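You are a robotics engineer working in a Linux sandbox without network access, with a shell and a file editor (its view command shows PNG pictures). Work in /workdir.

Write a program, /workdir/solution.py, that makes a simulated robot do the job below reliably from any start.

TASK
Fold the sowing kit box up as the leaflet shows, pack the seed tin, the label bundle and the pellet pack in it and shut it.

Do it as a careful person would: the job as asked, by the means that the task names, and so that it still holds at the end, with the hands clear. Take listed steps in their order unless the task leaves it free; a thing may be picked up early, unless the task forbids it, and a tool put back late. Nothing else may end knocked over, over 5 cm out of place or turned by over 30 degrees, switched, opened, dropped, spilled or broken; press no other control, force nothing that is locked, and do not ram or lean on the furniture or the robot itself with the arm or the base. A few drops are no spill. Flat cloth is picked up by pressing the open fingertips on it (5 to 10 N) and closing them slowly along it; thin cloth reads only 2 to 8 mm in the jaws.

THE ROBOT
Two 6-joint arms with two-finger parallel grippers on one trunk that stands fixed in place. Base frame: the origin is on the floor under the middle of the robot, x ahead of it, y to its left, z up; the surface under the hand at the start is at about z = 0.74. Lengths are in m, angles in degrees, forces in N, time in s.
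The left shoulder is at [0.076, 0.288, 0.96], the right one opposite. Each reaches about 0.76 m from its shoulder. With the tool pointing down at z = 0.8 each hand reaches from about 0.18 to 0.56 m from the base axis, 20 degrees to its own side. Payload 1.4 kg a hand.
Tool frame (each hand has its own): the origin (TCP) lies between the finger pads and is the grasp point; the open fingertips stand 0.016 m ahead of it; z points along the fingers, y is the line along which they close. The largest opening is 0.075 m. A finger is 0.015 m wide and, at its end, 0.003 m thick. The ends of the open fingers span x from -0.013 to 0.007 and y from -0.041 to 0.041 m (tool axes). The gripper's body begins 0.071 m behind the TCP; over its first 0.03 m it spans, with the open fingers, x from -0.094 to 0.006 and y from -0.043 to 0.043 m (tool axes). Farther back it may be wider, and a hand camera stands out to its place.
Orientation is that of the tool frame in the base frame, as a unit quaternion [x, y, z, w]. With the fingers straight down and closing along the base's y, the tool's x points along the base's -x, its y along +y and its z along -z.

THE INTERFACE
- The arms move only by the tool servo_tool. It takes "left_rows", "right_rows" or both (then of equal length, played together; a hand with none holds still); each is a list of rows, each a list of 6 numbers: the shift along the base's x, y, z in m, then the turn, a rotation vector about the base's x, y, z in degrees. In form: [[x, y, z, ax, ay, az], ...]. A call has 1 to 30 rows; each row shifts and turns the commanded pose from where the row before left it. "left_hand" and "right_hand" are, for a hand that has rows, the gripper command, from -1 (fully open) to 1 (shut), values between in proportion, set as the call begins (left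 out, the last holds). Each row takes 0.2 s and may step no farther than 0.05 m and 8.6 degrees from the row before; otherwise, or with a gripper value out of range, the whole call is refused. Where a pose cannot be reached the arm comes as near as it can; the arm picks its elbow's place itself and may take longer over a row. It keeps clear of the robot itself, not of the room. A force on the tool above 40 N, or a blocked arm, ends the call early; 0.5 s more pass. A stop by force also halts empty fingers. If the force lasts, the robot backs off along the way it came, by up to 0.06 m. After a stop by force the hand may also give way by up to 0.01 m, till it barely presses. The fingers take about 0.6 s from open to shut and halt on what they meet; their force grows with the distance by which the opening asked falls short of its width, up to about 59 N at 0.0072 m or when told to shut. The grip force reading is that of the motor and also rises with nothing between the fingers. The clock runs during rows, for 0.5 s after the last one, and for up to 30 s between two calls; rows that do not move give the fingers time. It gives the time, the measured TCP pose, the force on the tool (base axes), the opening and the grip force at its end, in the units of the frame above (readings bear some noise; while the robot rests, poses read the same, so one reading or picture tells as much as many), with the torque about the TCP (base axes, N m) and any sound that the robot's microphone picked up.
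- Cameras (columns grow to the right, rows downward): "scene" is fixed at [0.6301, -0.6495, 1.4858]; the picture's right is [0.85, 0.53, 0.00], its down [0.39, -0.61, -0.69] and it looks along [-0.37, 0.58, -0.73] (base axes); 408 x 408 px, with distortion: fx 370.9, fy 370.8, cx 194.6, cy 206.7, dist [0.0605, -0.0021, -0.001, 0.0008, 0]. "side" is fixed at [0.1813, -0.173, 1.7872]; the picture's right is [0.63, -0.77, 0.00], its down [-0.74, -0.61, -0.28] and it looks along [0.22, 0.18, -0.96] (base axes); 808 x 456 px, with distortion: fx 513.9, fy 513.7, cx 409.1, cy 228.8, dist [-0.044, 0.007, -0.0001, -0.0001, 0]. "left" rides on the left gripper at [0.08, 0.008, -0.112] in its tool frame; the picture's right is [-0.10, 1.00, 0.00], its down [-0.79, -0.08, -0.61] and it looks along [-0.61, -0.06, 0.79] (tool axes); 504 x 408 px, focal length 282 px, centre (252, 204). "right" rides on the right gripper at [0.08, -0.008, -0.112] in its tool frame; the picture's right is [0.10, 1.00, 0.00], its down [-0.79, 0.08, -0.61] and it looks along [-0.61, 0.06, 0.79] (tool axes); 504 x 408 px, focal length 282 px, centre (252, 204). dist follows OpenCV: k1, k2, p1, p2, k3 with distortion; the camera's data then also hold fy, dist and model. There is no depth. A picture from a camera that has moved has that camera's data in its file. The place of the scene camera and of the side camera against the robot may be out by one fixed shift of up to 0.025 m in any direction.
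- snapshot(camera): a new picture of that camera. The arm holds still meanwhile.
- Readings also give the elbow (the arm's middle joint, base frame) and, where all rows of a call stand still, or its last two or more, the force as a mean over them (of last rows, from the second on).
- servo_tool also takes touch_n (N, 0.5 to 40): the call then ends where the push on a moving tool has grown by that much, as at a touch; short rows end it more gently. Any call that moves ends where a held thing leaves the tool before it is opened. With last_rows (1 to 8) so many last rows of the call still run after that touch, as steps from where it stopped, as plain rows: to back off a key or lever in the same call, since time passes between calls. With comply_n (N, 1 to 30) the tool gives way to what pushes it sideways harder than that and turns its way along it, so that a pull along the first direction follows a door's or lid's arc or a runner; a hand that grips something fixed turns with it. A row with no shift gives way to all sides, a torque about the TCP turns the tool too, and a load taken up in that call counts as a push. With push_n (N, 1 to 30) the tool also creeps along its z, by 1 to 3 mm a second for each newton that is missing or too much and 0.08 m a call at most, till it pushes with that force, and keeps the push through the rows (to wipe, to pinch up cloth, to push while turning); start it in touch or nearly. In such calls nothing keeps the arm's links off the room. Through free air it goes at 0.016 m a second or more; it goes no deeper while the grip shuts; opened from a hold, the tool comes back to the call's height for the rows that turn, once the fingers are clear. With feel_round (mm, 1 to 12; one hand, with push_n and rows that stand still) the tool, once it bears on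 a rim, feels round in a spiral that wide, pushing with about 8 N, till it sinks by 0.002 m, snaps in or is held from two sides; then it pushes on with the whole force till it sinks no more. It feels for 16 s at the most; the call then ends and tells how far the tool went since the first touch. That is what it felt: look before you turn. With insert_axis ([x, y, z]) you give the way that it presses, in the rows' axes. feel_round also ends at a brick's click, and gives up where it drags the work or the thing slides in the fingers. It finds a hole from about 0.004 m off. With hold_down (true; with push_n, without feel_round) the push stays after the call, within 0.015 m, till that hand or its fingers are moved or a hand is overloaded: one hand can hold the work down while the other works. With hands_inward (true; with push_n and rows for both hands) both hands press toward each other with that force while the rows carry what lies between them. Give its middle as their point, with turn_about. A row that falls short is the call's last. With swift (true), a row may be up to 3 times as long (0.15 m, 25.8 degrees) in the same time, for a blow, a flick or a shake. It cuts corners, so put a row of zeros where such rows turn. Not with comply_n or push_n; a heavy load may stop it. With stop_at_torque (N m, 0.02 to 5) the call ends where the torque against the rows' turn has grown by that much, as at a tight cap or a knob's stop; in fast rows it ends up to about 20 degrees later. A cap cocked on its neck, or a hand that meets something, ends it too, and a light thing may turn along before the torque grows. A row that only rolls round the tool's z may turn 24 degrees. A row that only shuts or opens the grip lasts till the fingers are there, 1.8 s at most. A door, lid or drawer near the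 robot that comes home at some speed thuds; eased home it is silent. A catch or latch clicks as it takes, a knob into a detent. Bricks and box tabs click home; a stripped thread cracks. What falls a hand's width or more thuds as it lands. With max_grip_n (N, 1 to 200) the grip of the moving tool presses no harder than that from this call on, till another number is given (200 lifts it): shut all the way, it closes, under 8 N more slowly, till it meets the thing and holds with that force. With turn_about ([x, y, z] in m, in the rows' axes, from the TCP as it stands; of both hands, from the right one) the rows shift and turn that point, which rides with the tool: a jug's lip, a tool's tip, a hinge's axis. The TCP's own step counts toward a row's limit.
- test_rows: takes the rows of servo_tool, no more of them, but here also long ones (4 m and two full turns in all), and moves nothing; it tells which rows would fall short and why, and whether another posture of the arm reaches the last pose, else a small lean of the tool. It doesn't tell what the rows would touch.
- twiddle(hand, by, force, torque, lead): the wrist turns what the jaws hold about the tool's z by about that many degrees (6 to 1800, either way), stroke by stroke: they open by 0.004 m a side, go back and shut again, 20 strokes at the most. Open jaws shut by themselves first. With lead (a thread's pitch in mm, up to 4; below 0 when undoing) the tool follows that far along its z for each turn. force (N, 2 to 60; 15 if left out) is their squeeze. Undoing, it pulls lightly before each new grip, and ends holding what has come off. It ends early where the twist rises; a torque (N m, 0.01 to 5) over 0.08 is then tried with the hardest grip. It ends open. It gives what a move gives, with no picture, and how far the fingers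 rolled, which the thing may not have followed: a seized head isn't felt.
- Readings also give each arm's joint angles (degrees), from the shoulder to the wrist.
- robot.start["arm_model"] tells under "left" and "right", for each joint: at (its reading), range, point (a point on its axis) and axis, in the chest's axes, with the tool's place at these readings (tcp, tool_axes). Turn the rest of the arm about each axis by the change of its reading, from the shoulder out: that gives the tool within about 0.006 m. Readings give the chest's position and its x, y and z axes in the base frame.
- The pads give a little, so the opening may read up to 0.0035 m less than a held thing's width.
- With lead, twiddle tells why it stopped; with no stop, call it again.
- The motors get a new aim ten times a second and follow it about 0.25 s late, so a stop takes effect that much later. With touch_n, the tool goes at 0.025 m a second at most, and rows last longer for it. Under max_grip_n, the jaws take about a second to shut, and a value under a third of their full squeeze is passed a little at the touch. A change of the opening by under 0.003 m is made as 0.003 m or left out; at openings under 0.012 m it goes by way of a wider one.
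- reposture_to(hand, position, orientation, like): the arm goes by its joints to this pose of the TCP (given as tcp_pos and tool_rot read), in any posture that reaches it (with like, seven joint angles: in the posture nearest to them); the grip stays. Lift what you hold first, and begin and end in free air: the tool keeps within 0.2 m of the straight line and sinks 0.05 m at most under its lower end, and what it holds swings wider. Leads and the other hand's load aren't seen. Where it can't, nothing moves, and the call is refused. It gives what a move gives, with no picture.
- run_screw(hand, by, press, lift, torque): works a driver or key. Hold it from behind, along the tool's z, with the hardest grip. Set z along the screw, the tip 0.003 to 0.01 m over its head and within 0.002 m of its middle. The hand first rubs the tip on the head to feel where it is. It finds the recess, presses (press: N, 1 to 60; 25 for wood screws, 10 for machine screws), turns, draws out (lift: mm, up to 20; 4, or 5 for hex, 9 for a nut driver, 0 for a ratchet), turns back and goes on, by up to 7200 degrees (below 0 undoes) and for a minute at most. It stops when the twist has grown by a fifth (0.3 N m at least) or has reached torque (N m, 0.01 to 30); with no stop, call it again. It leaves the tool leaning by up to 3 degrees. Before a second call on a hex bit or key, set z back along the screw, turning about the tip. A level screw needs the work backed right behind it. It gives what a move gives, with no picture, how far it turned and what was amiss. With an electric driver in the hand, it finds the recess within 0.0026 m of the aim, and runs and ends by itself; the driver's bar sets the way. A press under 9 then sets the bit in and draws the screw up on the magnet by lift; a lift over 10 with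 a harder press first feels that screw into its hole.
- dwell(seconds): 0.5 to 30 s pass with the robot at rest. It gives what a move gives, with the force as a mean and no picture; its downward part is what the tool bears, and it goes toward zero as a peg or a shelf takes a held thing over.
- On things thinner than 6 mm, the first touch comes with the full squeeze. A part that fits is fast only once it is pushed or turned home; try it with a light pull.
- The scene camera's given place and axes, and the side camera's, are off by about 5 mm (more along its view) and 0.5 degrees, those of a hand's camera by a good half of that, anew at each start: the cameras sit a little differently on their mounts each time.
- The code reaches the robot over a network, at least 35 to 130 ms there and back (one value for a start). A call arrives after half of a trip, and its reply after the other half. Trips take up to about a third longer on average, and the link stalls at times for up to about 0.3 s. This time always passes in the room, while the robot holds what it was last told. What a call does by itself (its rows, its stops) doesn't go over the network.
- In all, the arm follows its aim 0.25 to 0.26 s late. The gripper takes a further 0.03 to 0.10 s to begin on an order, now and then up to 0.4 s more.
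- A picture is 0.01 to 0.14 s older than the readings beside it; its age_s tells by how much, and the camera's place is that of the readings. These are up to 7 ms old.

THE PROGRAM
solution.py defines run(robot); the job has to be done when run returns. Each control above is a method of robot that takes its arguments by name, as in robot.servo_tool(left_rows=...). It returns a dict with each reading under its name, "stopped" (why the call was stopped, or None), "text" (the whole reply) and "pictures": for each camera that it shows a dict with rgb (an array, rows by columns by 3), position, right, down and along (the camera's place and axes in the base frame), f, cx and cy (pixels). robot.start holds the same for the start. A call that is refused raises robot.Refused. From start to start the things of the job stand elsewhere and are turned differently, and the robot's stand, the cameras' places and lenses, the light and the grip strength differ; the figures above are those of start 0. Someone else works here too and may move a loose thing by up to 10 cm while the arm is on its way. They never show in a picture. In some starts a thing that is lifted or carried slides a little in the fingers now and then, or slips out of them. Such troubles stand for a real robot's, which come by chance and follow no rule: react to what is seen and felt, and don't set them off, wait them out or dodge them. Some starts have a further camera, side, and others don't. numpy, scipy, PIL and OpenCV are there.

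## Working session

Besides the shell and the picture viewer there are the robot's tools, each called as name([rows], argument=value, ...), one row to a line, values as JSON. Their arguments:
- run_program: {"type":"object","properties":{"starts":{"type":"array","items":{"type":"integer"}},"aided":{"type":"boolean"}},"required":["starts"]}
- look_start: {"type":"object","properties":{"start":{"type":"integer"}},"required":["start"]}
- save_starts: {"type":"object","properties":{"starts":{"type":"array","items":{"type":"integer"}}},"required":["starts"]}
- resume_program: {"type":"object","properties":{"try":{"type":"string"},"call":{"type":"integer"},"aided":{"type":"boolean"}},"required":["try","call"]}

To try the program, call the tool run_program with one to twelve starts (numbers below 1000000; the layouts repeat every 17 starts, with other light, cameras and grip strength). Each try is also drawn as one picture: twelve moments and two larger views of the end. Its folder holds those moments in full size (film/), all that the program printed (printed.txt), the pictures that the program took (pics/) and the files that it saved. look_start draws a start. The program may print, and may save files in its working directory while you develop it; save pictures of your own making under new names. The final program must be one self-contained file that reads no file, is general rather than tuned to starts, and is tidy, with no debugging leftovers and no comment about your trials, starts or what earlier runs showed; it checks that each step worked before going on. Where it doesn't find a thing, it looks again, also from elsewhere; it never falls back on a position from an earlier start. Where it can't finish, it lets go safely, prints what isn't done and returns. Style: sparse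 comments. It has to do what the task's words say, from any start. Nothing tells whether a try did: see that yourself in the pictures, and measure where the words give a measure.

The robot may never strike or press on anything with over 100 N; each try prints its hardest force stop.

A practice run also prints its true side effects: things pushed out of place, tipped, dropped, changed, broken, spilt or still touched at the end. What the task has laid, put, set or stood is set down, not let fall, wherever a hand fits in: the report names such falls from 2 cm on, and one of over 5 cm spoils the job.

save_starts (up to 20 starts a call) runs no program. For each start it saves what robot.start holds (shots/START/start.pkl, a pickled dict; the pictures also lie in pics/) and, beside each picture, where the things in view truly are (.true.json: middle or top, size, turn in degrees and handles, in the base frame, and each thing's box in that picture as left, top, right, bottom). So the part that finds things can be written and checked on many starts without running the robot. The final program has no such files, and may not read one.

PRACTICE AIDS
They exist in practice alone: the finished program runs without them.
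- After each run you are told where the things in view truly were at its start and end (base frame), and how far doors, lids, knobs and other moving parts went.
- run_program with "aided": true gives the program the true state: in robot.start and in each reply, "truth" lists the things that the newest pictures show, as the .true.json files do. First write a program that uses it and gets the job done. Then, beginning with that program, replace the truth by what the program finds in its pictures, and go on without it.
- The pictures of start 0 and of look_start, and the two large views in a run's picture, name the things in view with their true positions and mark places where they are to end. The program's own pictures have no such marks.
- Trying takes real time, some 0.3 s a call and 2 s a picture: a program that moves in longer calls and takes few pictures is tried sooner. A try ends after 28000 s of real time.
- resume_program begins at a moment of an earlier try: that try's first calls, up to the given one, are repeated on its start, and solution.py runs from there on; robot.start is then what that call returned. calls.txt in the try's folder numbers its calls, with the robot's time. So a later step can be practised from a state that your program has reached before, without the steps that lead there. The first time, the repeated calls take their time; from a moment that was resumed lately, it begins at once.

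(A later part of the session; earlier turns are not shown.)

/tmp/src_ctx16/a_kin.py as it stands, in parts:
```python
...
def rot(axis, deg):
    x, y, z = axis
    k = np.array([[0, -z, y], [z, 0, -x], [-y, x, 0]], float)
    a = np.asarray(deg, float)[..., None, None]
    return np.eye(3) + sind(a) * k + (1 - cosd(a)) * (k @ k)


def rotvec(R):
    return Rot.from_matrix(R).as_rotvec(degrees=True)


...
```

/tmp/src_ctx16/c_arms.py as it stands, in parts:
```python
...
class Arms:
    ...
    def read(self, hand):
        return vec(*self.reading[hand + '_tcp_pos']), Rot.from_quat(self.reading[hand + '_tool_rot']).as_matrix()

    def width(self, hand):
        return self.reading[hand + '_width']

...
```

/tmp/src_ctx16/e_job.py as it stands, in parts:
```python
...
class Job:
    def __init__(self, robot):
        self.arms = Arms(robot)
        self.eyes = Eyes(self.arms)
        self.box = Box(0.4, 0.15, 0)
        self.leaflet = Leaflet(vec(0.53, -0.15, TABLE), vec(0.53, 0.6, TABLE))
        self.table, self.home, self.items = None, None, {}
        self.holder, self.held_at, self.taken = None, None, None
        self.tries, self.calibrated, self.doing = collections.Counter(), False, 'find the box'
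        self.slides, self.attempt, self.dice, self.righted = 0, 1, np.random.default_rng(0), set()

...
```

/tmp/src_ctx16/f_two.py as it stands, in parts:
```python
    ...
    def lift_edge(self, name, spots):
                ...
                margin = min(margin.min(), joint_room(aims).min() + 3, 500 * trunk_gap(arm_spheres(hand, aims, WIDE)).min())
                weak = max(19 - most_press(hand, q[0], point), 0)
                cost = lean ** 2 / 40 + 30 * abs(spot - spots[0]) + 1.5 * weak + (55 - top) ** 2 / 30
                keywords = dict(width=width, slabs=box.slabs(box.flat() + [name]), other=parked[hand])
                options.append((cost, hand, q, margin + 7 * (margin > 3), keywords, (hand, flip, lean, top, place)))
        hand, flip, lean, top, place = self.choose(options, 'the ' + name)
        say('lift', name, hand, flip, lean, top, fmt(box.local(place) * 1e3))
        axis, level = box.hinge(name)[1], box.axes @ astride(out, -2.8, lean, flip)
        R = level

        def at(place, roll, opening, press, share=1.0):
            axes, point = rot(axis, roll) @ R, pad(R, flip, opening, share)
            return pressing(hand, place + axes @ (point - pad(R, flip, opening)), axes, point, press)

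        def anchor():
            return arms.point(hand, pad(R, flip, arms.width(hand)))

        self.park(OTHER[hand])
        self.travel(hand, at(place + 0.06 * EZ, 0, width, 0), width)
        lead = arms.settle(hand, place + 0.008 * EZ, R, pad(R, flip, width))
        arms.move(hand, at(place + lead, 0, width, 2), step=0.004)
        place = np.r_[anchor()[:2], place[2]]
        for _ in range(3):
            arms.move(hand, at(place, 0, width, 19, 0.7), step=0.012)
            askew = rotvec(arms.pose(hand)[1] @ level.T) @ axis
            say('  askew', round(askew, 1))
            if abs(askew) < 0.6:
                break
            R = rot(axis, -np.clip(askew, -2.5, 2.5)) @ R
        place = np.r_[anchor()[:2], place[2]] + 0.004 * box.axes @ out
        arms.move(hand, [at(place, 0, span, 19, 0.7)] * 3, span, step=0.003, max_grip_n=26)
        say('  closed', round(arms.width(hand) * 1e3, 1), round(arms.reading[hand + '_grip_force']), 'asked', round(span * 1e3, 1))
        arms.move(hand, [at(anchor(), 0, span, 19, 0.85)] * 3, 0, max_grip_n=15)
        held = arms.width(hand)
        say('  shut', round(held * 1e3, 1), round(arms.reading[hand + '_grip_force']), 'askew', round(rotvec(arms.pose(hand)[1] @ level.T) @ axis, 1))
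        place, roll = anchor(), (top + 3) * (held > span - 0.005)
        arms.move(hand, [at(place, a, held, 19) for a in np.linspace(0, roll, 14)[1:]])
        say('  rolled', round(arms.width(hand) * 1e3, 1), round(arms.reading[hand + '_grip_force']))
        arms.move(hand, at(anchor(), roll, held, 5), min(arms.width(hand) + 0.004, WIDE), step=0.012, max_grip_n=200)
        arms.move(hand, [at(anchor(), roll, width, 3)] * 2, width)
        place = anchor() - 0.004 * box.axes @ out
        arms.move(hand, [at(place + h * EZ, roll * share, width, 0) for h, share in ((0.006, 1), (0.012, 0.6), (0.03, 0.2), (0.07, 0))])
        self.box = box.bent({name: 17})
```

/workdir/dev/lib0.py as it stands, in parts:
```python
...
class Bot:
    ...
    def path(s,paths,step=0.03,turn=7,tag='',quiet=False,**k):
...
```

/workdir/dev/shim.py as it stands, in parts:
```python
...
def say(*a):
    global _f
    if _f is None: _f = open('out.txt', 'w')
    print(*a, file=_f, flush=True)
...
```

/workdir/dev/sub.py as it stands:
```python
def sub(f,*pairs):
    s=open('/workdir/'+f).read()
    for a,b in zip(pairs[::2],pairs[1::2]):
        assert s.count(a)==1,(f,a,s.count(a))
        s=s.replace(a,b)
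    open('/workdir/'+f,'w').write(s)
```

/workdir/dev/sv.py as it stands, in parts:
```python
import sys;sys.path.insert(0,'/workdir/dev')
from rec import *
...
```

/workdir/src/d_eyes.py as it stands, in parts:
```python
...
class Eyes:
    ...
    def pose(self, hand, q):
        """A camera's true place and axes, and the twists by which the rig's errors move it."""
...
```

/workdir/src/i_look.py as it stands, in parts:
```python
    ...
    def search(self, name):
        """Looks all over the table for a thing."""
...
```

```bash
cd /workdir && cat > dev/lifts.py <<'E'
import glob,re,sys
rows=[]
for p in sys.argv[1:]:
  for d in sorted(glob.glob(f'/workdir/runs/{p}*')):
    L=open(d+'/out.txt').read().split('\n')
    if any(re.search(r'CALIB.* err \S+ 1\d\d',l) for l in L): continue
    for i,l in enumerate(L):
        m=re.match(r'lift (.*?) (left|right) (-?1) (-?\d+) (\d+) ',l)
        if not m: continue
        name=m[1];ask=[];o={}
        for k in L[i+1:]:
            if k.startswith('  askew'): ask.append(k.split()[1])
            if k.startswith('  closed'): o['c']=k.split()[1]
            if k.startswith('  shut'): o['s']=k.split()[1];o['a']=k.split()[-1] if 'askew' in k else ''
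            if k.startswith('  rolled'): o['r']=k.split()[1]
            if k.startswith('LOOK'):
                s=''.join(w[0] for w in name.split()).upper();a=re.search(rf' {s}=(-?\d+)',k);o['ang']=a[1] if a else '0';break
        rows.append((name,m[2],m[3],f"{d.split('/')[-1].replace('_start',':'):7s} lean{m[4]:>3} top{m[5]} ask {','.join(ask):14s} c{o.get('c')} s{o.get('s')} a{o.get('a')} r{o.get('r')} -> {o.get('ang')}"))
last=None
for r in sorted(rows):
    if r[:3]!=last: print(*r[:3]);last=r[:3]
    print('   ',r[3])
E
python dev/lifts.py 077 081 085
```

```text
inner wall left 1
    077:16  lean  7 top48 ask                c43.4 s41.4 a r41.3 -> 19
    085:33  lean  7 top48 ask 0.7,0.8,0.7    c42.5 s39.6 a-0.3 r39.2 -> 18
inner wall right -1
    077:0   lean -7 top48 ask                c41.8 s41.4 a r41.1 -> 20
    077:7   lean -7 top48 ask                c42.6 s41.7 a r41.1 -> 19
    077:8   lean -7 top48 ask                c44.2 s44.1 a r42.3 -> 18
    081:1   lean -7 top48 ask                c44.5 s44.5 a r42.2 -> 19
    081:11  lean  0 top48 ask                c44.2 s44.2 a r42.5 -> 19
    081:12  lean -7 top48 ask                c43.2 s42.2 a r41.0 -> 19
    081:2   lean -7 top48 ask                c44.2 s43.7 a r42.3 -> 18
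    081:3   lean -7 top48 ask                c42.2 s42.2 a r41.3 -> 19
    081:4   lean -7 top48 ask                c44.2 s43.9 a r42.2 -> 19
    081:5   lean  0 top48 ask                c44.4 s44.4 a r42.5 -> 18
    081:6   lean -7 top48 ask                c43.4 s41.6 a r41.4 -> 19
    081:9   lean -7 top48 ask                c42.5 s42.3 a r41.5 -> 20
    085:24  lean  0 top48 ask 0.9,0.8,0.7    c42.3 s36.3 a-0.5 r0.0 -> 0
    085:24  lean -7 top48 ask 0.9,0.8,0.8    c41.9 s33.6 a-0.7 r29.2 -> 0
    085:24  lean -7 top48 ask 1.0,0.8,0.7    c41.9 s33.1 a-0.9 r27.4 -> 0
    085:24  lean -7 top48 ask 1.0,1.0,0.3    c42.6 s35.4 a-0.4 r32.4 -> 0
    085:24  lean-14 top42 ask 1.1,1.1,0.4    c43.2 s36.8 a-0.4 r0.0 -> 0
    085:27  lean -7 top48 ask 1.0,0.8,0.5    c43.2 s39.6 a0.0 r39.3 -> 18
    085:28  lean  0 top48 ask 0.7,0.7,0.7    c43.4 s40.3 a-0.3 r40.1 -> 17
    085:30  lean  0 top48 ask 1.0,0.7,0.3    c43.2 s38.1 a-0.1 r38.1 -> 16
    085:30  lean -7 top48 ask 1.1,0.9,0.2    c42.2 s32.6 a-0.6 r26.2 -> 0
    085:30  lean -7 top55 ask 1.1,1.1,0.2    c43.2 s33.3 a-0.7 r26.5 -> 0
    085:30  lean-14 top48 ask 1.1,0.8,0.1    c41.5 s31.3 a-0.9 r24.1 -> 0
    085:31  lean -7 top48 ask 0.7,0.6,0.5    cNone sNone aNone rNone -> 0
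    085:31  lean -7 top48 ask 0.9,0.6,0.5    c41.7 s41.0 a-0.3 r40.6 -> 19
left lid wing left -1
    077:0   lean  7 top42 ask                c37.0 s34.8 a r34.4 -> 17
    077:7   lean -7 top42 ask                c39.6 s38.4 a r36.3 -> 18
    077:8   lean  7 top42 ask                c37.9 s37.9 a r36.2 -> 18
    081:1   lean  0 top48 ask                c38.8 s38.8 a r35.7 -> 22
    081:12  lean -7 top42 ask                c38.1 s37.8 a r36.2 -> 19
    081:2   lean  0 top42 ask                c38.4 s38.4 a r36.3 -> 18
    081:3   lean  0 top42 ask                c36.8 s33.6 a r0.0 -> 0
    081:3   lean  7 top42 ask                c38.4 s35.8 a r35.5 -> 15
    081:4   lean  7 top48 ask                c37.7 s37.7 a r35.7 -> 21
    081:5   lean  0 top48 ask                c37.7 s37.6 a r36.2 -> 21
    081:6   lean  7 top42 ask                c38.3 s38.3 a r36.4 -> 17
    085:31  lean  0 top48 ask 0.4            c37.8 s37.4 a-0.0 r36.3 -> 22
left lid wing left 1
    085:27  lean -7 top42 ask 0.2            c36.6 s36.3 a-0.5 r35.4 -> 16
    085:28  lean -7 top42 ask 0.9,-0.4       c37.1 s34.7 a-0.9 r34.6 -> 16
    085:30  lean-14 top42 ask 0.3            c38.4 s38.4 a-0.1 r36.4 -> 18
left lid wing right -1
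    077:16  lean  0 top48 ask                c38.2 s38.2 a r36.3 -> 20
    085:33  lean  0 top48 ask 0.5            c38.2 s38.2 a0.6 r35.3 -> 23
left side left -1
    085:18  lean -7 top42 ask 1.1,0.8,0.1    c44.2 s32.3 a-0.4 r25.9 -> -0
    085:18  lean -7 top42 ask 1.1,0.9,0.3    c46.4 s34.6 a-0.2 r26.9 -> -0
    085:18  lean-14 top42 ask 1.4,1.0,0.4    c43.5 s29.1 a-0.8 r23.4 -> -0
left side left 1
    077:16  lean  7 top48 ask                c45.6 s44.7 a r22.7 -> 16
    085:33  lean  0 top48 ask 0.3            c45.4 s44.6 a0.3 r43.6 -> 21
left side right 1
    077:0   lean  0 top42 ask                c45.9 s43.7 a r43.7 -> 17
    077:7   lean  7 top42 ask                c46.2 s43.2 a r43.2 -> 15
    077:8   lean  0 top42 ask                c45.1 s44.5 a r43.9 -> 16
    081:1   lean  7 top42 ask                c46.4 s46.4 a r43.7 -> 15
    081:11  lean 14 top42 ask                c43.9 s43.2 a r42.8 -> 17
    081:12  lean  0 top42 ask                c47.0 s46.7 a r43.5 -> 17
    081:2   lean  7 top48 ask                c46.0 s45.8 a r43.5 -> 20
    081:3   lean  7 top48 ask                c44.8 s44.2 a r43.5 -> 20
    081:4   lean -7 top42 ask                c46.2 s46.2 a r43.9 -> 16
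    081:5   lean  0 top42 ask                c45.8 s45.1 a r43.7 -> 17
    081:6   lean -7 top42 ask                c46.3 s46.1 a r43.7 -> 17
    081:9   lean  7 top42 ask                c44.4 s43.5 a r43.3 -> 17
    085:24  lean  0 top42 ask 0.7,0.6        c46.5 s46.2 a0.0 r43.7 -> 17
    085:24  lean  7 top42 ask 0.9,0.6,0.6    c44.2 s38.4 a-0.4 r33.6 -> -0
    085:26  lean  0 top42 ask 0.9,0.7,0.3    c43.9 s38.6 a-0.5 r33.6 -> 0
    085:26  lean  7 top42 ask 0.9,0.8,0.0    c44.6 s35.5 a-0.6 r31.0 -> 0
    085:26  lean  7 top42 ask 1.0,0.9,0.1    c43.7 s32.9 a-0.6 r30.7 -> 0
    085:26  lean  7 top42 ask 1.1,0.8,0.5    c43.7 s36.5 a-0.5 r30.7 -> 0
    085:27  lean 21 top42 ask 0.1            c45.0 s44.4 a-0.5 r43.8 -> 17
    085:28  lean 14 top42 ask 0.6,-0.0       c45.9 s45.7 a-0.4 r43.6 -> 16
    085:30  lean 14 top42 ask 0.4            c46.2 s46.2 a-0.1 r43.9 -> 16
    085:31  lean  7 top42 ask 0.9,0.7,0.4    c45.2 s40.6 a-0.2 r40.2 -> 12
lid flap left 1
    077:0   lean  0 top48 ask                c40.0 s40.0 a r35.5 -> 21
    077:7   lean  0 top48 ask                c39.3 s39.3 a r36.0 -> 21
    077:8   lean  0 top48 ask                c42.1 s39.8 a r35.5 -> 20
    081:1   lean  0 top48 ask                c39.9 s39.9 a r36.5 -> 21
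    081:12  lean  0 top48 ask                c37.8 s37.1 a r36.5 -> 22
    081:2   lean  0 top48 ask                c40.3 s40.3 a r35.4 -> 21
    081:3   lean  0 top48 ask                c39.7 s39.7 a r36.2 -> 22
    081:4   lean  0 top48 ask                c39.4 s39.4 a r36.4 -> 21
    081:5   lean  0 top48 ask                c39.0 s38.2 a r36.4 -> 20
    081:6   lean  0 top48 ask                c40.1 s40.1 a r36.2 -> 22
    085:27  lean  7 top48 ask 0.7,0.5        c38.7 s38.4 a0.2 r36.3 -> 21
    085:28  lean  0 top48 ask 0.4            c39.8 s39.8 a0.2 r36.4 -> 21
    085:30  lean  7 top48 ask 0.7,0.5        c39.8 s39.8 a-0.1 r35.4 -> 21
    085:31  lean  0 top48 ask 0.6            c40.6 s40.6 a0.1 r36.3 -> 21
lid flap right -1
    077:16  lean  0 top48 ask                c38.8 s38.8 a r36.3 -> 21
    085:33  lean  0 top48 ask 0.6            c40.0 s40.0 a0.5 r35.6 -> 22
right lid wing left -1
    077:7   lean  0 top48 ask                c37.5 s37.2 a r0.0 -> 3
    077:7   lean  0 top48 ask                c37.8 s37.8 a r36.0 -> 21
    081:6   lean  0 top48 ask                c38.3 s38.3 a r35.8 -> 22
    085:27  lean  0 top48 ask -0.2           c38.1 s38.1 a0.4 r35.4 -> 23
    085:30  lean  0 top48 ask -0.1           c37.7 s37.4 a0.2 r36.4 -> 21
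right lid wing left 1
    077:0   lean  0 top48 ask                c37.4 s37.0 a r10.7 -> 20
    077:7   lean  0 top48 ask                c36.3 s36.0 a r0.0 -> 0
    077:8   lean  0 top48 ask                c38.7 s38.7 a r36.3 -> 21
    081:1   lean  0 top48 ask                c37.6 s37.6 a r36.5 -> 22
    081:12  lean  0 top48 ask                c38.1 s38.1 a r35.8 -> 22
    081:2   lean  0 top48 ask                c37.3 s37.0 a r36.1 -> 21
    081:3   lean  0 top48 ask                c38.1 s38.1 a r36.2 -> 23
    081:3   lean  0 top48 ask                c38.4 s38.4 a r0.0 -> 0
    081:3   lean  0 top48 ask                c38.4 s38.4 a r8.0 -> 7
    081:4   lean  0 top48 ask                c37.4 s37.1 a r36.0 -> 22
    081:5   lean  0 top48 ask                c37.9 s37.9 a r36.2 -> 22
    081:6   lean  0 top48 ask                c36.4 s29.3 a r0.0 -> 0
    081:6   lean  0 top48 ask                c40.9 s40.9 a r0.0 -> 0
    081:6   lean  7 top48 ask                c38.2 s37.8 a r0.0 -> 0
    085:28  lean  0 top48 ask -0.8,-0.1      c38.0 s37.6 a0.1 r36.0 -> 22
    085:31  lean  0 top48 ask 0.0            c36.7 s36.7 a-0.3 r35.5 -> 22
right lid wing right 1
    077:16  lean  0 top42 ask                c38.6 s38.5 a r36.5 -> 18
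    085:33  lean  0 top48 ask 0.3            c38.2 s38.2 a-0.2 r36.4 -> 21
right side left -1
    077:16  lean  0 top42 ask                c46.8 s46.8 a r44.2 -> 16
    085:33  lean  0 top42 ask 0.6,0.6,0.4    c46.1 s44.6 a-0.3 r43.6 -> 15
right side right -1
    077:0   lean -7 top48 ask                c46.2 s46.2 a r42.5 -> 21
    077:7   lean -7 top48 ask                c46.2 s45.9 a r43.5 -> 21
    077:8   lean -7 top48 ask                c45.4 s44.4 a r42.9 -> 21
    081:1   lean-14 top48 ask                c46.0 s45.2 a r43.3 -> 20
    081:12  lean -7 top48 ask                c45.4 s44.2 a r43.2 -> 21
    081:2   lean -7 top48 ask                c46.5 s46.5 a r42.8 -> 21
    081:3   lean  0 top48 ask                c45.4 s45.4 a r43.5 -> 21
    081:4   lean  0 top48 ask                c45.9 s45.9 a r43.5 -> 21
    081:5   lean -7 top48 ask                c45.4 s44.8 a r43.1 -> 21
    081:6   lean  0 top48 ask                c46.1 s45.7 a r43.4 -> 21
    081:9   lean -7 top48 ask                c45.4 s44.7 a r43.2 -> 21
    085:24  lean -7 top48 ask -0.4           c44.6 s44.2 a-0.1 r43.5 -> 20
    085:31  lean -7 top48 ask 0.1            c45.6 s44.9 a0.1 r43.3 -> 21
right side right 1
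    077:10  lean  0 top55 ask                c45.6 s45.6 a r28.1 -> 23
    077:13  lean  0 top55 ask                c46.4 s46.4 a r9.6 -> 6
    077:13  lean  0 top55 ask                cNone sNone aNone rNone -> 0
    077:13  lean -7 top48 ask                c45.2 s45.2 a r43.2 -> 24
    081:11  lean  0 top55 ask                c45.6 s45.6 a r13.9 -> 17
    085:27  lean  0 top55 ask -0.0           c45.9 s45.3 a0.3 r24.0 -> 22
    085:28  lean  0 top55 ask 0.0            c45.7 s45.7 a0.3 r43.2 -> 24
    085:30  lean  0 top55 ask 0.3            c46.9 s46.9 a0.4 r42.8 -> 24
```

```bash
cd /workdir && python dev/lifts.py 082 083 084; grep -n -A22 "^lift right lid wing" runs/084_start6/out.txt | cut -c1-150 | head -40; grep -A18 "^lift inner wall" runs/085_start24/out.txt | head -22 | cut -c1-150;  grep -A18 "^lift right lid wing" runs/081_start6/out.txt | cut -c1-150 | grep -v "^LOOK\|^STEP"
```

```text
right lid wing left 1
    082:6   lean  0 top48 ask                c36.5 s36.4 a r0.0 -> 0
    082:6   lean  0 top48 ask                c38.5 s38.5 a r0.0 -> 0
    083:6   lean  0 top48 ask                c37.6 s37.6 a r37.3 -> None
    083:6   lean  0 top48 ask                c37.6 s37.6 a r37.3 -> None
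    083:6   lean  0 top48 ask                c37.6 s37.6 a r37.3 -> None
    083:6   lean  0 top48 ask                c37.6 s37.6 a r37.3 -> None
    083:6   lean  0 top48 ask                c37.6 s37.6 a r37.3 -> None
    083:6   lean  0 top48 ask                c37.6 s37.6 a r37.3 -> None
    083:6   lean  0 top48 ask                c37.6 s37.6 a r37.3 -> None
    083:6   lean  0 top48 ask                c37.6 s37.6 a r37.3 -> None
    083:6   lean  0 top48 ask                c37.6 s37.6 a r37.3 -> None
    083:6   lean  0 top48 ask                c37.6 s37.6 a r37.3 -> None
    083:6   lean  0 top48 ask                c37.6 s37.6 a r37.3 -> None
    083:6   lean  0 top48 ask                c37.6 s37.6 a r37.3 -> None
    084:6   lean  0 top48 ask                c35.3 s28.3 a r2.3 -> None
    084:6   lean  0 top48 ask                c35.3 s28.3 a r2.3 -> None
    084:6   lean  0 top48 ask                c35.3 s28.3 a r2.3 -> None
    084:6   lean  0 top48 ask                c35.3 s28.3 a r2.3 -> None
    084:6   lean  0 top48 ask                c35.3 s28.3 a r2.3 -> None
    084:6   lean  0 top48 ask                c35.3 s28.3 a r2.3 -> None
    084:6   lean  0 top48 ask                c35.3 s28.3 a r2.3 -> None
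    084:6   lean  0 top48 ask                c35.3 s28.3 a r2.3 -> None
    084:6   lean  0 top48 ask                c35.3 s28.3 a r2.3 -> None
    084:6   lean  0 top48 ask                c35.3 s28.3 a r2.3 -> None
    084:6   lean  0 top48 ask                c35.3 s28.3 a r2.3 -> None
    084:6   lean  0 top48 ask                c35.3 s28.3 a r2.3 -> None
1:lift right lid wing left 1 0 48 [74.0 211.0 3.0]
2-  closed 40.1 17 asked 35.7
3-  shut 40.0 17 roll -1.8 [-0.9 -2.7 -0.0] z 2.4
4-  rolled 39.4 13
5-RES -4.5 0 -0.6 19 rest 3 365
6:lift right lid wing left 1 0 48 [74.0 211.0 3.0]
7-  closed 36.2 3 asked 35.6
8-  shut 35.8 16 roll -3.9 [-0.6 -2.6 -0.2] z 2.8
9-  rolled 35.8 14
10-RES -6.5 0 0.0 20 rest 3 363
11:lift right lid wing left 1 0 48 [74.0 211.0 3.0]
12-  closed 36.0 0 asked 35.6
13-  shut 27.2 9 roll -5.4 [-0.1 -3.1 -0.5] z 2.8
14-  rolled 10.6 0
15-RES -8.5 0 -16.6 0 rest 3 370
16:lift right lid wing left 1 0 48 [74.0 211.0 3.0]
17-  closed 38.0 16 asked 35.6
18-  shut 38.0 15 roll -1.6 [-0.9 -2.9 -0.3] z 2.7
19-  rolled 37.4 13
20-RES -4.5 4 -0.6 20 rest 4 369
21:lift right lid wing left 1 0 48 [74.0 211.0 3.0]
22-  closed 37.1 11 asked 35.6
23-  shut 37.1 10 roll -3.7 [-0.5 -2.8 -0.3] z 2.3
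24-  rolled 36.9 10
25-RES -6.5 4 -0.2 21 rest 5 370
26:lift right lid wing left 1 0 48 [74.0 211.0 3.0]
27-  closed 35.3 0 asked 35.6
28-  shut 28.6 14 roll -5.3 [-0.3 -3.2 -0.4] z 2.9
29-  rolled 20.7 0
30-RES -8.5 4 -7.9 0 rest 4 375
31:lift right lid wing left 1 0 48 [74.0 211.0 3.0]
32-  closed 37.4 12 asked 35.6
33-  shut 37.4 12 roll -1.7 [-0.8 -2.8 -0.2] z 2.5
34-  rolled 37.1 10
35-RES -4.5 0 -0.3 21 rest 5 374
36:lift right lid wing left 1 0 48 [74.0 211.0 3.0]
37-  closed 37.4 14 asked 35.5
38-  shut 37.1 12 roll -3.7 [-0.5 -2.8 -0.1] z 2.5
39-  rolled 37.1 12
40-RES -6.5 0 0.0 20 rest 5 374
lift inner wall right -1 -7 48 [-20.0 -128.5 3.0]
#280 L[-3 433 251] w0 f[0 0 1]  box 386 -48 2.2
#281 R[-10 -162 59] w61 f[0 -0 0] 
#282 R[-10 -161 10] w61 f[-0 -0 -0] 
#283 R[-13 -161 8] w61 f[-0 -0 -0] 
#284 R[-15 -161 7] w61 f[-0 0 1] 
#285 R[-14 -161 8] w61 f[-1 0 1] 
#286 R[-15 -163 1] w61 f[1 0 -2] 
#287 R[-15 -165 -0] w61 f[-0 -1 -20] 
  askew 1.0
#288 R[-15 -165 0] w61 f[0 -3 -20] 
  askew 0.8
#289 R[-15 -166 0] w61 f[1 -3 -21] 
  askew 0.7
#290 R[-16 -157 -0] w42 f[-2 1 -20]  box 385 -57 3.0
  closed 41.9 4 asked 41.3
#291 R[-16 -163 -0] w33 f[1 0 -21] 
  shut 33.1 5 askew -0.9
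#292 R[-16 -165 -0] w27 f[0 0 -22] 
--
lift inner wall right -1 -7 48 [-20.0 -128.5 3.0]
#300 L[4 443 251] w0 f[-0 -1 0] 
lift right lid wing left 1 0 48 [74.0 211.0 3.0]
#498 R[4 -332 241] w0 f[-1 -1 -1]  box 365 -48 -0.2
#499 L[97 212 57] w55 f[0 -0 0]  box 365 -48 0.0
#500 L[99 212 6] w55 f[0 -1 0] 
#501 L[100 211 7] w55 f[-0 0 -0] 
#502 L[100 209 9] w55 f[2 -1 -0] 
#503 L[102 207 11] w55 f[2 -1 -0] 
#504 L[102 207 4] w55 f[2 -1 -3] 
#505 L[101 209 2] w55 f[-0 1 -22] 
#506 L[95 209 3] w41 f[-1 -0 -23] RLW=1
  closed 40.9 17 asked 35.7
#507 L[95 209 3] w41 f[-0 1 -23] 
  shut 40.9 16
#508 L[74 210 2] w0 f[-2 1 -8] RLW=0 box 367 -47 -0.1
  rolled 0.0 18
#509 L[78 210 6] w4 f[1 1 -4]  box 367 -47 -0.4
#510 L[93 211 27] w55 f[1 1 -6]  box 367 -47 -0.9
#511 L[98 213 69] w55 f[3 -1 -0]  box 367 -46 -0.2
#512 L[-6 293 215] w0 f[-1 -1 -0]  box 367 -46 -0.4
--
lift right lid wing left 1 0 48 [74.0 211.0 3.0]
#516 R[5 -334 242] w0 f[-1 -0 -0]  box 367 -46 -0.4
#517 L[101 214 59] w56 f[-1 0 0]  box 367 -46 -0.2
#518 L[102 214 8] w56 f[-0 -0 0] 
#519 L[103 212 9] w56 f[1 0 -0] 
#520 L[104 211 10] w56 f[3 -1 -1] 
#521 L[105 211 10] w56 f[-0 -0 -0] 
#522 L[104 209 10] w56 f[0 -2 -1] 
#523 L[104 209 4] w56 f[-0 -0 -4] 
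#524 L[103 210 3] w56 f[1 1 -22] 
#525 L[98 210 2] w36 f[1 0 -22]  box 367 -46 -0.1
  closed 36.4 5 asked 35.7
#526 L[96 210 3] w29 f[3 1 -22] 
  shut 29.3 10
#527 L[77 213 1] w0 f[-2 1 -9]  box 369 -46 -0.7
  rolled 0.0 45
#528 L[81 214 5] w4 f[-0 1 -5]  box 368 -46 -0.9
#529 L[97 213 26] w56 f[1 1 -4]  box 369 -45 -1.0
#530 L[104 216 70] w56 f[1 -1 -0]  box 369 -44 -0.1
--
lift right lid wing left 1 7 48 [74.0 211.0 3.0]
#535 R[1 -336 243] w0 f[-1 0 0] 
#536 L[100 211 58] w55 f[2 -0 0]  box 369 -44 -0.1
#537 L[102 211 7] w55 f[-2 1 0] 
#538 L[103 207 10] w55 f[1 -1 -1] 
#539 L[105 207 10] w55 f[3 -1 -0] 
#540 L[104 204 10] w55 f[1 0 -0] 
#541 L[104 204 11] w55 f[2 -1 0] 
#542 L[104 204 4] w55 f[1 -1 -3] 
#543 L[104 206 3] w55 f[-2 1 -23] 
#544 L[98 205 3] w38 f[-1 1 -22] RLW=2
  closed 38.2 10 asked 35.7
#545 L[98 205 3] w38 f[0 0 -23] RLW=1
  shut 37.8 12
#546 L[76 206 3] w0 f[-2 1 -7] RLW=2 box 370 -43 -0.9
  rolled 0.0 0
#547 L[79 207 6] w4 f[1 1 -4]  box 370 -43 -1.0
#548 L[96 206 26] w55 f[0 1 -4]  box 370 -42 -1.0
#549 L[99 211 70] w56 f[3 -0 0]  box 370 -42 -0.9
--
lift right lid wing left -1 0 48 [74.0 186.0 3.0]
#554 R[4 -335 243] w0 f[-1 0 -1] 
#555 L[100 191 58] w56 f[1 -1 -1] 
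#556 L[100 190 8] w56 f[0 0 0] 
#557 L[100 188 7] w56 f[2 -1 -1] 
#558 L[103 187 8] w56 f[1 0 1] 
#559 L[103 188 3] w56 f[2 -0 -4] 
#560 L[102 192 1] w55 f[3 0 -21] 
#561 L[97 193 1] w38 f[-0 1 -20]  box 371 -42 -1.0
  closed 38.3 18 asked 35.7
#562 L[98 193 1] w38 f[-0 2 -22] RLW=1
  shut 38.3 17
#563 L[90 192 15] w36 f[0 0 -12] RLW=52
  rolled 35.8 11
#564 L[93 191 18] w39 f[0 1 -5] RLW=22 box 371 -41 -1.0
#565 L[99 191 25] w55 f[2 2 -5] 
#566 L[101 196 69] w55 f[-2 1 -0]  box 371 -41 -0.7
#567 L[-1 298 217] w0 f[-1 0 0] 
#569 R[33 69 221] w0 f[1 -1 -1]  box 371 -41 -0.8
```

```bash
cd /workdir && python - <<'E'
import sys;sys.path.insert(0,'/workdir/dev')
from sub import sub
sub('src/f_two.py','''        R = level

''','''        R = rot(axis, self.trim[name]) @ level

''','''            askew = rotvec(arms.pose(hand)[1] @ level.T) @ axis
            say('  askew', round(askew, 1))
            if abs(askew) < 0.6:
''','''            askew = rotvec(arms.pose(hand)[1] @ level.T) @ axis - 0.4 - self.trim[name]
            say('  askew', round(askew, 1))
            if abs(askew) < 1.2:
''','''        say('  rolled', round(arms.width(hand) * 1e3, 1), round(arms.reading[hand + '_grip_force']))
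''','''        say('  rolled', round(arms.width(hand) * 1e3, 1), round(arms.reading[hand + '_grip_force']))
        # A next try leans more on the finger that slipped.
        self.trim[name] += 0.8 if not roll else -1.0 * (arms.width(hand) < held - 0.015)
''')
sub('src/e_job.py','''        self.tries, self.calibrated, self.doing = collections.Counter(), False, 'find the box'
''','''        self.tries, self.trim, self.calibrated, self.doing = collections.Counter(), collections.Counter(), False, 'find the box'
''')
E
./sx 085_start18 085_start31 085_start30 085_start33 085_start28 085_start27; grep -B12 -A3 "TROUBLE" runs/085_start18/out.txt | cut -c1-260;  grep -B12 -A3 "TROUBLE" runs/085_start31/out.txt | cut -c1-260
```

```text
=== 085_start18
lift left side 2@116; <REACH no way to reach left side> lift left side 3@133; lift left side 4@151; <TROUBLE stopped in row 2 (left hand): arm was blocked (arm near th> lift left side 5@173; <REACH no way to reach left side> <STOPPED> 
=== 085_start31
<TROUBLE stopped in row 3 (right hand): force on tool passed it> lift inner wall 2@277; <DONE> 
=== 085_start30
lift inner wall 2@235; lift inner wall 3@253; lift inner wall 4@271; <REACH no way to carry label bundle to box> pack label bundle 2@811; pack label bundle 3@820; pack label bundle 4@830; pack label bundle 5@839; <STOPPED> 
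=== 085_start33
<   surprise left side 93 56 -31> <   surprise left lid wing 102 124 474> <TROUBLE front wall is not in jaws> <   surprise back wall 38 24 5106> <   surprise left side 47 92 1661> <   surprise left back ear 97 -60 -3> <   surprise left lid wing 146 104 1744> <   surprise left back ear -49 96 708> fold back wall up 2@833; <   surprise back wall 38 44 3755> pack label bundle 2@948; pack label bundle 3@957; pack label bundle 4@967; <REACH no way to carry label bundle to box> pack label bundle 5@984; <STOPPED> 
=== 085_start28
push right side upright 2@460; shut lid 2@920; <DONE> 
=== 085_start27
push right side upright 2@437; <DONE> 
#159 L[-118 23 1] w63 f[-4 0 -21] 
  askew 0.8
#160 L[-119 23 2] w63 f[-2 -1 -20] 
  askew 0.1
#161 L[-117 25 1] w44 f[0 -0 -18]  box 378 -39 -0.2
  closed 44.2 2 asked 43.7
#162 L[-116 25 1] w32 f[1 1 -17]  box 373 -39 -0.2
  shut 32.3 9 askew -0.4
#163 L[-119 25 1] w26 f[1 -0 -20]  box 373 -39 -0.1
  rolled 25.9 11
#164 L[-119 24 3] w29 f[-1 -1 -6]  box 375 -39 -0.2
#165 L[-105 22 10] w64 f[1 -1 0]  stopped in row 2 (left hand): the arm was blocked (arm near the robot's body); the commanded pose is now the measured on
TROUBLE stopped in row 2 (left hand): the arm was blocked (arm near the robot's body); the commanded pose is now the measured one
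#166 L[-106 22 9] w64 f[-1 -0 -0] 
#167 L[-117 32 103] w64 f[0 -2 1] 
#168 R[-8 -346 249] w0 f[-0 0 -0] 
#261 R[-11 -159 62] w62 f[0 -1 -1] 
#262 R[-10 -159 12] w62 f[-0 0 -1] 
#263 R[-12 -160 10] w62 f[-1 1 0] 
#264 R[-13 -161 10] w62 f[-1 -0 -0] 
#265 R[-15 -162 2] w62 f[2 -1 -4] 
#266 R[-16 -163 1] w61 f[-1 0 -20] 
  askew 0.7
#267 R[-16 -163 1] w61 f[0 -1 -20] 
  askew 0.6
#268 R[-16 -163 1] w62 f[1 -3 -19] 
  askew 0.5
#269 R[-16 -155 4] w48 f[-1 0 -0]  box 382 -55 3.0 stopped in row 3 (right hand): the force on the tool passed its limit at 40 N (the readings are from after the stop); the
TROUBLE stopped in row 3 (right hand): the force on the tool passed its limit at 40 N (the readings are from after the stop); the commanded pose is now the measured one
#270 L[4 436 242] w0 f[-0 -0 0] 
#271 R[-14 -155 2] w48 f[0 -0 0] 
#272 R[-21 -157 98] w48 f[0 -0 0] 
```

```bash
cd /workdir && grep -n "STEP pack the label" runs/085_start30/out.txt; awk '/STEP pack the label bundle 1/{p=1} p' runs/085_start30/out.txt | cut -c1-230 | head -60; grep -E "^SURVEY|leaflet" runs/085_start30/out.txt | cut -c1-200
```

```text
1151:STEP pack the label bundle 1
1168:STEP pack the label bundle 2
1178:STEP pack the label bundle 3
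1189:STEP pack the label bundle 4
1199:STEP pack the label bundle 5
STEP pack the label bundle 1
REACH no way to carry the label bundle to the box
tow right [2 -9 5] [-0.00 -0.00 1.00]
#797 L[-84 413 251] w0 f[-1 0 -0]  box 415 -31 -4.8
#798 R[-4 -76 87] w40 f[1 0 0] 
#799 R[-2 -73 28] w40 f[0 1 -2] 
#800 R[-3 -73 25] w9 f[-1 0 -0] WT=81 IW=100 box 415 -32 -5.0
#801 R[-3 -73 25] w9 f[0 -0 -0] 
#802 R[-4 -73 26] w9 f[2 2 -1]  box 418 -41 -0.3
#803 R[-4 -74 26] w9 f[1 0 -0] 
#804 R[-3 -74 28] w9 f[-2 -1 2]  box 419 -40 -0.2
#805 R[-4 -73 29] w35 f[-0 0 0] WT=80 IW=99 BW=41 box 420 -41 -0.2
#806 R[-4 -73 29] w35 f[1 -0 -0] 
#807 R[-6 -73 85] w35 f[0 0 0] 
#808 R[-67 -58 289] w0 f[0 -0 -0] 
#810 L[-98 175 296] w0 f[0 -1 0]  box 420 -41 -0.4
LOOK #811 t1445 cpu1.5 box 418 -36 -0.4 err -2.5 5.2 0.0 FW=90 WT=80 IW=99 BW=41?(-2) L=-0(+5) LF=55(+3) LS=92(-3) LFE=90 LBE=95 LLW=103 RS=89(+2) RFE=90 RBE=90? RLW=103(+4) ed tin[-2 6]
STEP pack the label bundle 2
pull label bundle right [-0.77 -0.16 0.62] [736 -156 758] [-98 -21 0]
#812 L[-54 426 254] w0 f[0 -0 -1]  box 420 -41 -0.2
#813 R[314 -110 63] w0 f[1 0 -0] 
#814 R[316 -109 26] w0 f[2 -1 -0] 
#815 R[215 -132 5] w0 f[-2 -1 -1] 
#816 R[216 -132 69] w0 f[0 1 1] 
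#817 R[-67 -56 285] w0 f[-0 1 0] 
#819 L[-99 180 298] w0 f[0 -0 1]  box 420 -41 -0.4
LOOK #820 t1469 cpu1.5 box 418 -35 -0.3 err -2.2 5.7 0.0 FW=90 WT=80 IW=99 BW=41?(-2) L=-0(+5) LF=55(+3) LS=92(-3) LFE=90 LBE=95 LLW=103 RS=89(+2) RFE=90 RBE=90? RLW=103(+4) ed tin[-1 7] bundle[-13 10]11
STEP pack the label bundle 3
pull label bundle right [-0.66 -0.43 0.62] [722 -150 758] [-98 -22 0]
#821 L[-54 427 252] w0 f[-1 1 -0]  box 420 -41 -0.2
#822 R[298 -103 64] w0 f[2 -1 -1] 
#823 R[299 -103 23] w0 f[2 1 -1] 
#824 R[301 -102 26] w0 f[1 0 -1] 
#825 R[198 -126 5] w0 f[-2 -2 -1] 
#826 R[201 -126 69] w0 f[-1 -0 0] 
#827 R[-66 -54 285] w0 f[-0 1 0] 
#829 L[-100 181 300] w0 f[-0 0 0]  box 420 -41 -0.4
LOOK #830 t1494 cpu1.2 box 418 -35 -0.3 err -2.4 5.7 0.1 FW=90 WT=80 IW=99 BW=41?(-2) L=-0(+5) LF=55(+3) LS=92(-3) LFE=90 LBE=95 LLW=103 RS=89(+2) RFE=90 RBE=90? RLW=103(+4) ed tin[-2 7] bundle[-8 8]3
STEP pack the label bundle 4
pull label bundle right [-0.78 0.08 0.62] [739 -130 758] [-97 -24 0]
#831 L[-54 430 252] w0 f[1 1 1]  box 420 -41 -0.2
#832 R[316 -93 63] w0 f[2 1 -1] 
#833 R[316 -92 24] w0 f[1 0 0] 
#834 R[218 -117 4] w0 f[-2 -1 -1] 
#835 R[220 -118 68] w0 f[-0 -1 0] 
#836 R[-67 -54 287] w0 f[0 -0 0] 
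#838 L[-100 181 297] w0 f[0 -1 -0]  box 420 -41 -0.4
LOOK #839 t1517 cpu1.0 box 418 -36 -0.3 err -2.3 5.5 0.1 FW=90 WT=80 IW=99 BW=41?(-2) L=-0(+5) LF=55(+3) LS=92(-3) LFE=90 LBE=95 LLW=103 RS=89(+2) RFE=90 RBE=90? RLW=103(+4) ed tin[-1 7] bundle[-12 10]6
STEP pack the label bundle 5
pull label bundle right [-0.65 -0.44 0.62] [736 -129 758] [-97 -24 0]
#840 L[-56 427 253] w0 f[0 -0 -0]  box 420 -41 -0.2
#841 R[312 -84 62] w0 f[1 1 -0] 
#842 R[313 -85 19] w0 f[4 1 -0]  box 420 -41 -0.1
#843 R[315 -84 24] w0 f[1 1 -0] 
#844 R[212 -111 4] w0 f[-4 -1 -1]  box 420 -41 -0.2
#845 R[216 -109 70] w0 f[-0 0 0] 
#846 R[-66 -56 284] w0 f[-1 1 -0] 
#848 L[-99 181 297] w0 f[-0 1 1]  box 420 -41 -0.4
LOOK #849 t1543 cpu1.6 box 418 -35 -0.3 err -2.3 5.8 0.1 FW=90 WT=80 IW=99 BW=41?(-2) L=-0(+5) LF=55(+3) LS=92(-3) LFE=90 LBE=95 LLW=103 RS=89(+2) RFE=90 RBE=90? RLW=103(+4) ed tin[-1 7] bundle[-10 9]8
STOPPED
SURVEY #22 t54 cpu6.2 box 460 148 18.5 err 1.5 0.1 0.4  ed tin[1 -0] bundle[0 -1]-1 t pack[-1 -2]-0
  leaflet [0.211 0.436] [0.060 0.829] near 0.318 right -0.446 home [0.418 -0.040 0.000] rig [0.8 0.5 -0.1 -4.1 -1.6 1.0 -17.6 1.1 2.5] [-0.5 0.0 -0.2 -0.4 1.1 0.6 -3.8 0.2 -4.7]
```

```bash
cd /workdir && grep -E "^(STEP|LOOK|HOVER|TROUBLE|REACH|carry|tow|shut|   surprise|  held|lid)" runs/085_start33/out.txt | awk '/STEP roll the front/{p=1} p' | cut -c1-235
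```

```text
STEP roll the front wall over the ears 1
LOOK #526 t909 cpu4.8 box 381 71 175.0 err -0.7 1.2 0.0 FW=90 WT=80 IW=100 LS=92(+2) LFE=90 LBE=99 RS=92(-3) RFE=90 RBE=97 t pack[8 -3]0
STEP lift the left lid wing 1
LOOK #543 t948 cpu1.7 box 382 74 175.0 err 0.0 3.9 0.0 FW=90 WT=80 IW=100 LS=92(+2) LFE=90 LBE=99 LLW=23 RS=92(-3) RFE=90 RBE=97 t pack[8 -3]0
STEP lift the right lid wing 1
LOOK #562 t982 cpu1.8 box 379 73 174.7 err -1.1 3.4 -0.1 FW=90 WT=80 IW=100 LS=92?(+2) LFE=90? LBE=99 LLW=23 RS=92(-3) RFE=90 RBE=97 RLW=21 t pack[8 -3]0
STEP lift the lid flap 1
LOOK #577 t1013 cpu1.9 box 378 70 175.0 err -2.0 2.5 0.1 FW=90 WT=80 IW=100 LF=22 LS=92(+2) LFE=90 LBE=98 LLW=23 RS=92(-3) RFE=90 RBE=97 RLW=21 t pack[8 -3]0
STEP fold the left lid wing in 1
LOOK #606 t1077 cpu1.8 box 379 69 174.8 err -0.6 0.7 -0.1 FW=90 WT=80 IW=99 LF=22 LS=92(+2) LFE=90? LBE=98 LLW=103 RS=92(-3) RFE=90? RBE=97 RLW=21 t pack[8 -3]0
STEP fold the right lid wing in 1
LOOK #634 t1134 cpu2.2 box 371 64 179.7 err -1.3 2.1 -0.1 FW=90 WT=80 IW=99 LF=22 LS=92(+2) LFE=90 LBE=98 LLW=103 RS=92(-3) RFE=90 RBE=97 RLW=103 t pack[8 -3]0
STEP slide the box within reach 2
tow left [14 -4 0] [-0.00 -0.00 1.00]
LOOK #650 t1161 cpu1.5 box 386 60 180.0 err -0.5 3.0 -0.0 FW=90 WT=80 IW=99 LF=22 LS=92(+2) LFE=90 LBE=98 LLW=103? RS=92(-3) RFE=90 RBE=97 RLW=103 t pack[8 -3]0
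STEP fold the lid flap in 1
lid flap right -1 0 0 -25 hold left [-0.0 110.0 3.0] [0.00 -0.26 0.97]
LOOK #671 t1197 cpu1.8 box 386 58 180.1 err -1.0 0.6 0.1 FW=90? WT=80 IW=99? LF=59 LS=92(+2) LFE=90? LBE=98 LLW=103 RS=92(-3) RFE=90 RBE=97 RLW=103 t pack[8 -3]0
STEP lift the lid 1
lid 16.4 right -1 -20 hold left [0.0 -15.0 3.0] [-0.00 -0.26 0.97]
LOOK #697 t1240 cpu2.4 box 386 58 179.7 err -0.3 1.4 -0.2 FW=90 WT=80 IW=99 BW=18(-4) L=-0(+3) LF=59 LS=92?(+2) LFE=90? LBE=98 LLW=103 RS=92(-3) RFE=90 RBE=97 RLW=103 t pack[8 -3]0
STEP fold the back wall up 1
lid 18.6 right [0.00 0.85 0.53] [1.00 -0.00 0.00] hold left [20.0 -20.0 3.0] [0.18 -0.18 0.97]
LOOK #745 t1300 cpu3.5 box 387 62 180.0 err 0.1 4.3 0.0 FW=90 WT=80 IW=99 BW=45(-6) L=0(+7) LF=56 LS=92(+2) LFE=90 LBE=99 LLW=103 RS=92(-3) RFE=90 RBE=98 RLW=103 t pack[8 -3]0
STEP pack the seed tin 1
carry seed tin 0.9 right [-0.35 -0.35 0.87] to [423 73 743] 380
HOVER #749 t1315 cpu0.1 box 387 62 180.0 err 0.1 4.3 0.0 FW=90 WT=80 IW=99 BW=45(-6) L=0(+7) LF=56 LS=92?(+2) LFE=90 LBE=99 LLW=103 RS=92?(-3) RFE=90 RBE=98? RLW=103 ed tin[2 -1] bundle[1 -3]0 t pack[8 -3]0
  held 52.2
LOOK #774 t1358 cpu1.5 box 387 60 179.0 err 0.6 1.8 -0.2 FW=90 WT=80 IW=99 BW=45(-6) L=0(+7) LF=56 LS=92?(+2) LFE=90? LBE=99 LLW=103 RS=92(-3) RFE=90 RBE=98 RLW=103 t pack[8 -3]0
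STEP pack the label bundle 1
carry label bundle 3.2 right [-0.00 -0.00 1.00] to [391 28 743] 179
HOVER #778 t1366 cpu0.1 box 387 60 179.0 err 0.6 1.8 -0.2 FW=90 WT=80 IW=99 BW=45(-6) L=0(+7) LF=56 LS=92?(+2) LFE=90? LBE=99 LLW=103 RS=92?(-3) RFE=90 RBE=98 RLW=103 ed tin[5 1] bundle[1 -2]0 t pack[8 -3]0
  held 20.2
   surprise left side 93 56 -31
   surprise left lid wing 102 124 474
LOOK #801 t1408 cpu2.0 box 498 252 -166.3 err 3.8 -80.0 14.6 FW=90 WT=80 IW=99 BW=26(+13) L=-3(+10) LF=59(-2) LS=92(-44) LFE=90 LBE=98 LLW=103(+43) RS=92(-3) RFE=90 RBE=97 RLW=103 t pack[8 -3]0
STEP slide the box within reach 3
tow left [-113 -192 -14] [-0.17 -0.04 0.98]
TROUBLE the front wall is not in the jaws
   surprise back wall 38 24 5106
   surprise left side 47 92 1661
   surprise left back ear 97 -60 -3
   surprise left lid wing 146 104 1744
LOOK #816 t1437 cpu2.6 box 496 332 179.3 err 2.1 -0.3 0.2 FW=90 WT=80 IW=99 BW=26(-8) L=-3(+10) LF=59(-2) LS=92?(+2) LFE=90 LBE=98(-147) LLW=103 RS=92(-3) RFE=90 RBE=97 RLW=103 t pack[8 -3]0
STEP slide the box within reach 4
tow left [-111 -272 1] [-0.17 0.00 0.98]
   surprise left back ear -49 96 708
LOOK #833 t1472 cpu1.7 box 389 83 180.9 err 4.0 22.2 0.6 FW=90 WT=80 IW=100 BW=34?(-16) L=-2(+10) LF=59(-2) LS=92(+2) LFE=90 LBE=98(+2) LLW=103 RS=92(-3) RFE=90 RBE=97 RLW=103 ed tin[-3 25] bundle[36 106]-0 t pack[2 48]-2
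STEP fold the back wall up 2
lid 9.2 right [0.22 0.82 0.53] [0.90 -0.38 0.22] hold left [20.0 -20.0 3.0] [0.50 -0.01 0.87]
LOOK #862 t1520 cpu2.5 box 389 72 185.2 err -0.3 3.3 0.2 FW=90 WT=80 IW=99 BW=40(-2) L=10 LF=60(+2) LS=92(+2) LFE=90 LBE=99 LLW=103 RS=92(-3) RFE=90 RBE=98 RLW=102 ed tin[-7 5] bundle[38 96]4
STEP pack the pellet pack 1
carry pellet pack 11.5 right [-0.26 -0.00 0.97] to [360 84 743] 455
HOVER #866 t1530 cpu0.0 box 389 72 185.2 err -0.3 3.3 0.2 FW=90 WT=80 IW=99 BW=40(-2) L=10 LF=60(+2) LS=92?(+2) LFE=90 LBE=99? LLW=103 RS=92(-3) RFE=90 RBE=98? RLW=102 ed tin[-7 5] bundle[38 96]4 t pack[1 -2]-0
  held 44.3
   surprise back wall 38 44 3755
LOOK #890 t1575 cpu1.9 box 389 69 185.0 err -0.3 -0.4 0.0 FW=90 WT=80 IW=99 BW=46 L=12 LF=59(+2) LS=92?(+2) LFE=90 LBE=99 LLW=103 RS=92(-3) RFE=90 RBE=98 RLW=102 ed tin[-7 1] bundle[38 92]4
STEP shut the lid 1
shut 39.1 right -1 0 left [-0.00 -0.79 0.62] [1.00 -0.00 0.00]
LOOK #932 t1632 cpu4.0 box 391 101 186.8 err 0.6 2.7 -0.0 FW=90 WT=80 IW=99 BW=51(-3) L=43(+3) LF=76 LS=92(+2) LFE=90 LBE=94?(+6) LLW=103(-11) RS=91(-3) RFE=90 RBE=94(+3) RLW=102(-10) ed tin[-7 4]
STEP slide the box within reach 5
tow left [-6 -41 -7] [-0.00 -0.00 1.00]
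LOOK #948 t1661 cpu1.5 box 385 63 180.7 err -2.0 2.6 -0.2 FW=90 WT=80 IW=99 BW=49(-2) L=42(+4) LF=76 LS=91?(+2) LFE=90 LBE=94?(+6) LLW=103(-11) RS=91(-3) RFE=90 RBE=94(+3) RLW=102(-10) ed tin[-9 5]
STEP pack the label bundle 2
LOOK #957 t1686 cpu1.5 box 385 63 180.7 err -2.5 3.0 -0.2 FW=90 WT=80 IW=99 BW=49(-2) L=42(+4) LF=76 LS=91?(+2) LFE=90? LBE=94(+6) LLW=103(-11) RS=91(-3) RFE=90 RBE=94(+3) RLW=102(-10) ed tin[-9 6]
STEP pack the label bundle 3
LOOK #967 t1712 cpu1.5 box 393 69 178.7 err -1.8 2.8 -0.1 FW=90 WT=80 IW=99 BW=49(-2) L=43(+3) LF=76 LS=91?(+2) LFE=90? LBE=94(+6) LLW=103(-11) RS=91(-3) RFE=90 RBE=94(+3) RLW=102(-10) ed tin[-8 7]
STEP pack the label bundle 4
REACH no way to carry the label bundle to the box
tow left [-8 -9 1] [-0.34 0.01 0.94]
LOOK #984 t1740 cpu1.6 box 387 63 181.0 err -2.7 2.3 0.1 FW=90 WT=80 IW=100 BW=49? L=42(+4) LF=76 LS=91?(+2) LFE=90 LBE=94?(+6) LLW=103(-11) RS=91(-3) RFE=90 RBE=94(+3) RLW=102(-10) ed tin[-10 6]
STEP pack the label bundle 5
LOOK #994 t1763 cpu1.4 box 387 63 181.0 err -2.7 1.6 0.1 FW=90 WT=80 IW=100 BW=49 L=42(+4) LF=76 LS=91?(+2) LFE=90? LBE=94(+6) LLW=103(-11) RS=91(-3) RFE=90 RBE=94(+3) RLW=102(-10) ed tin[-10 5]
```

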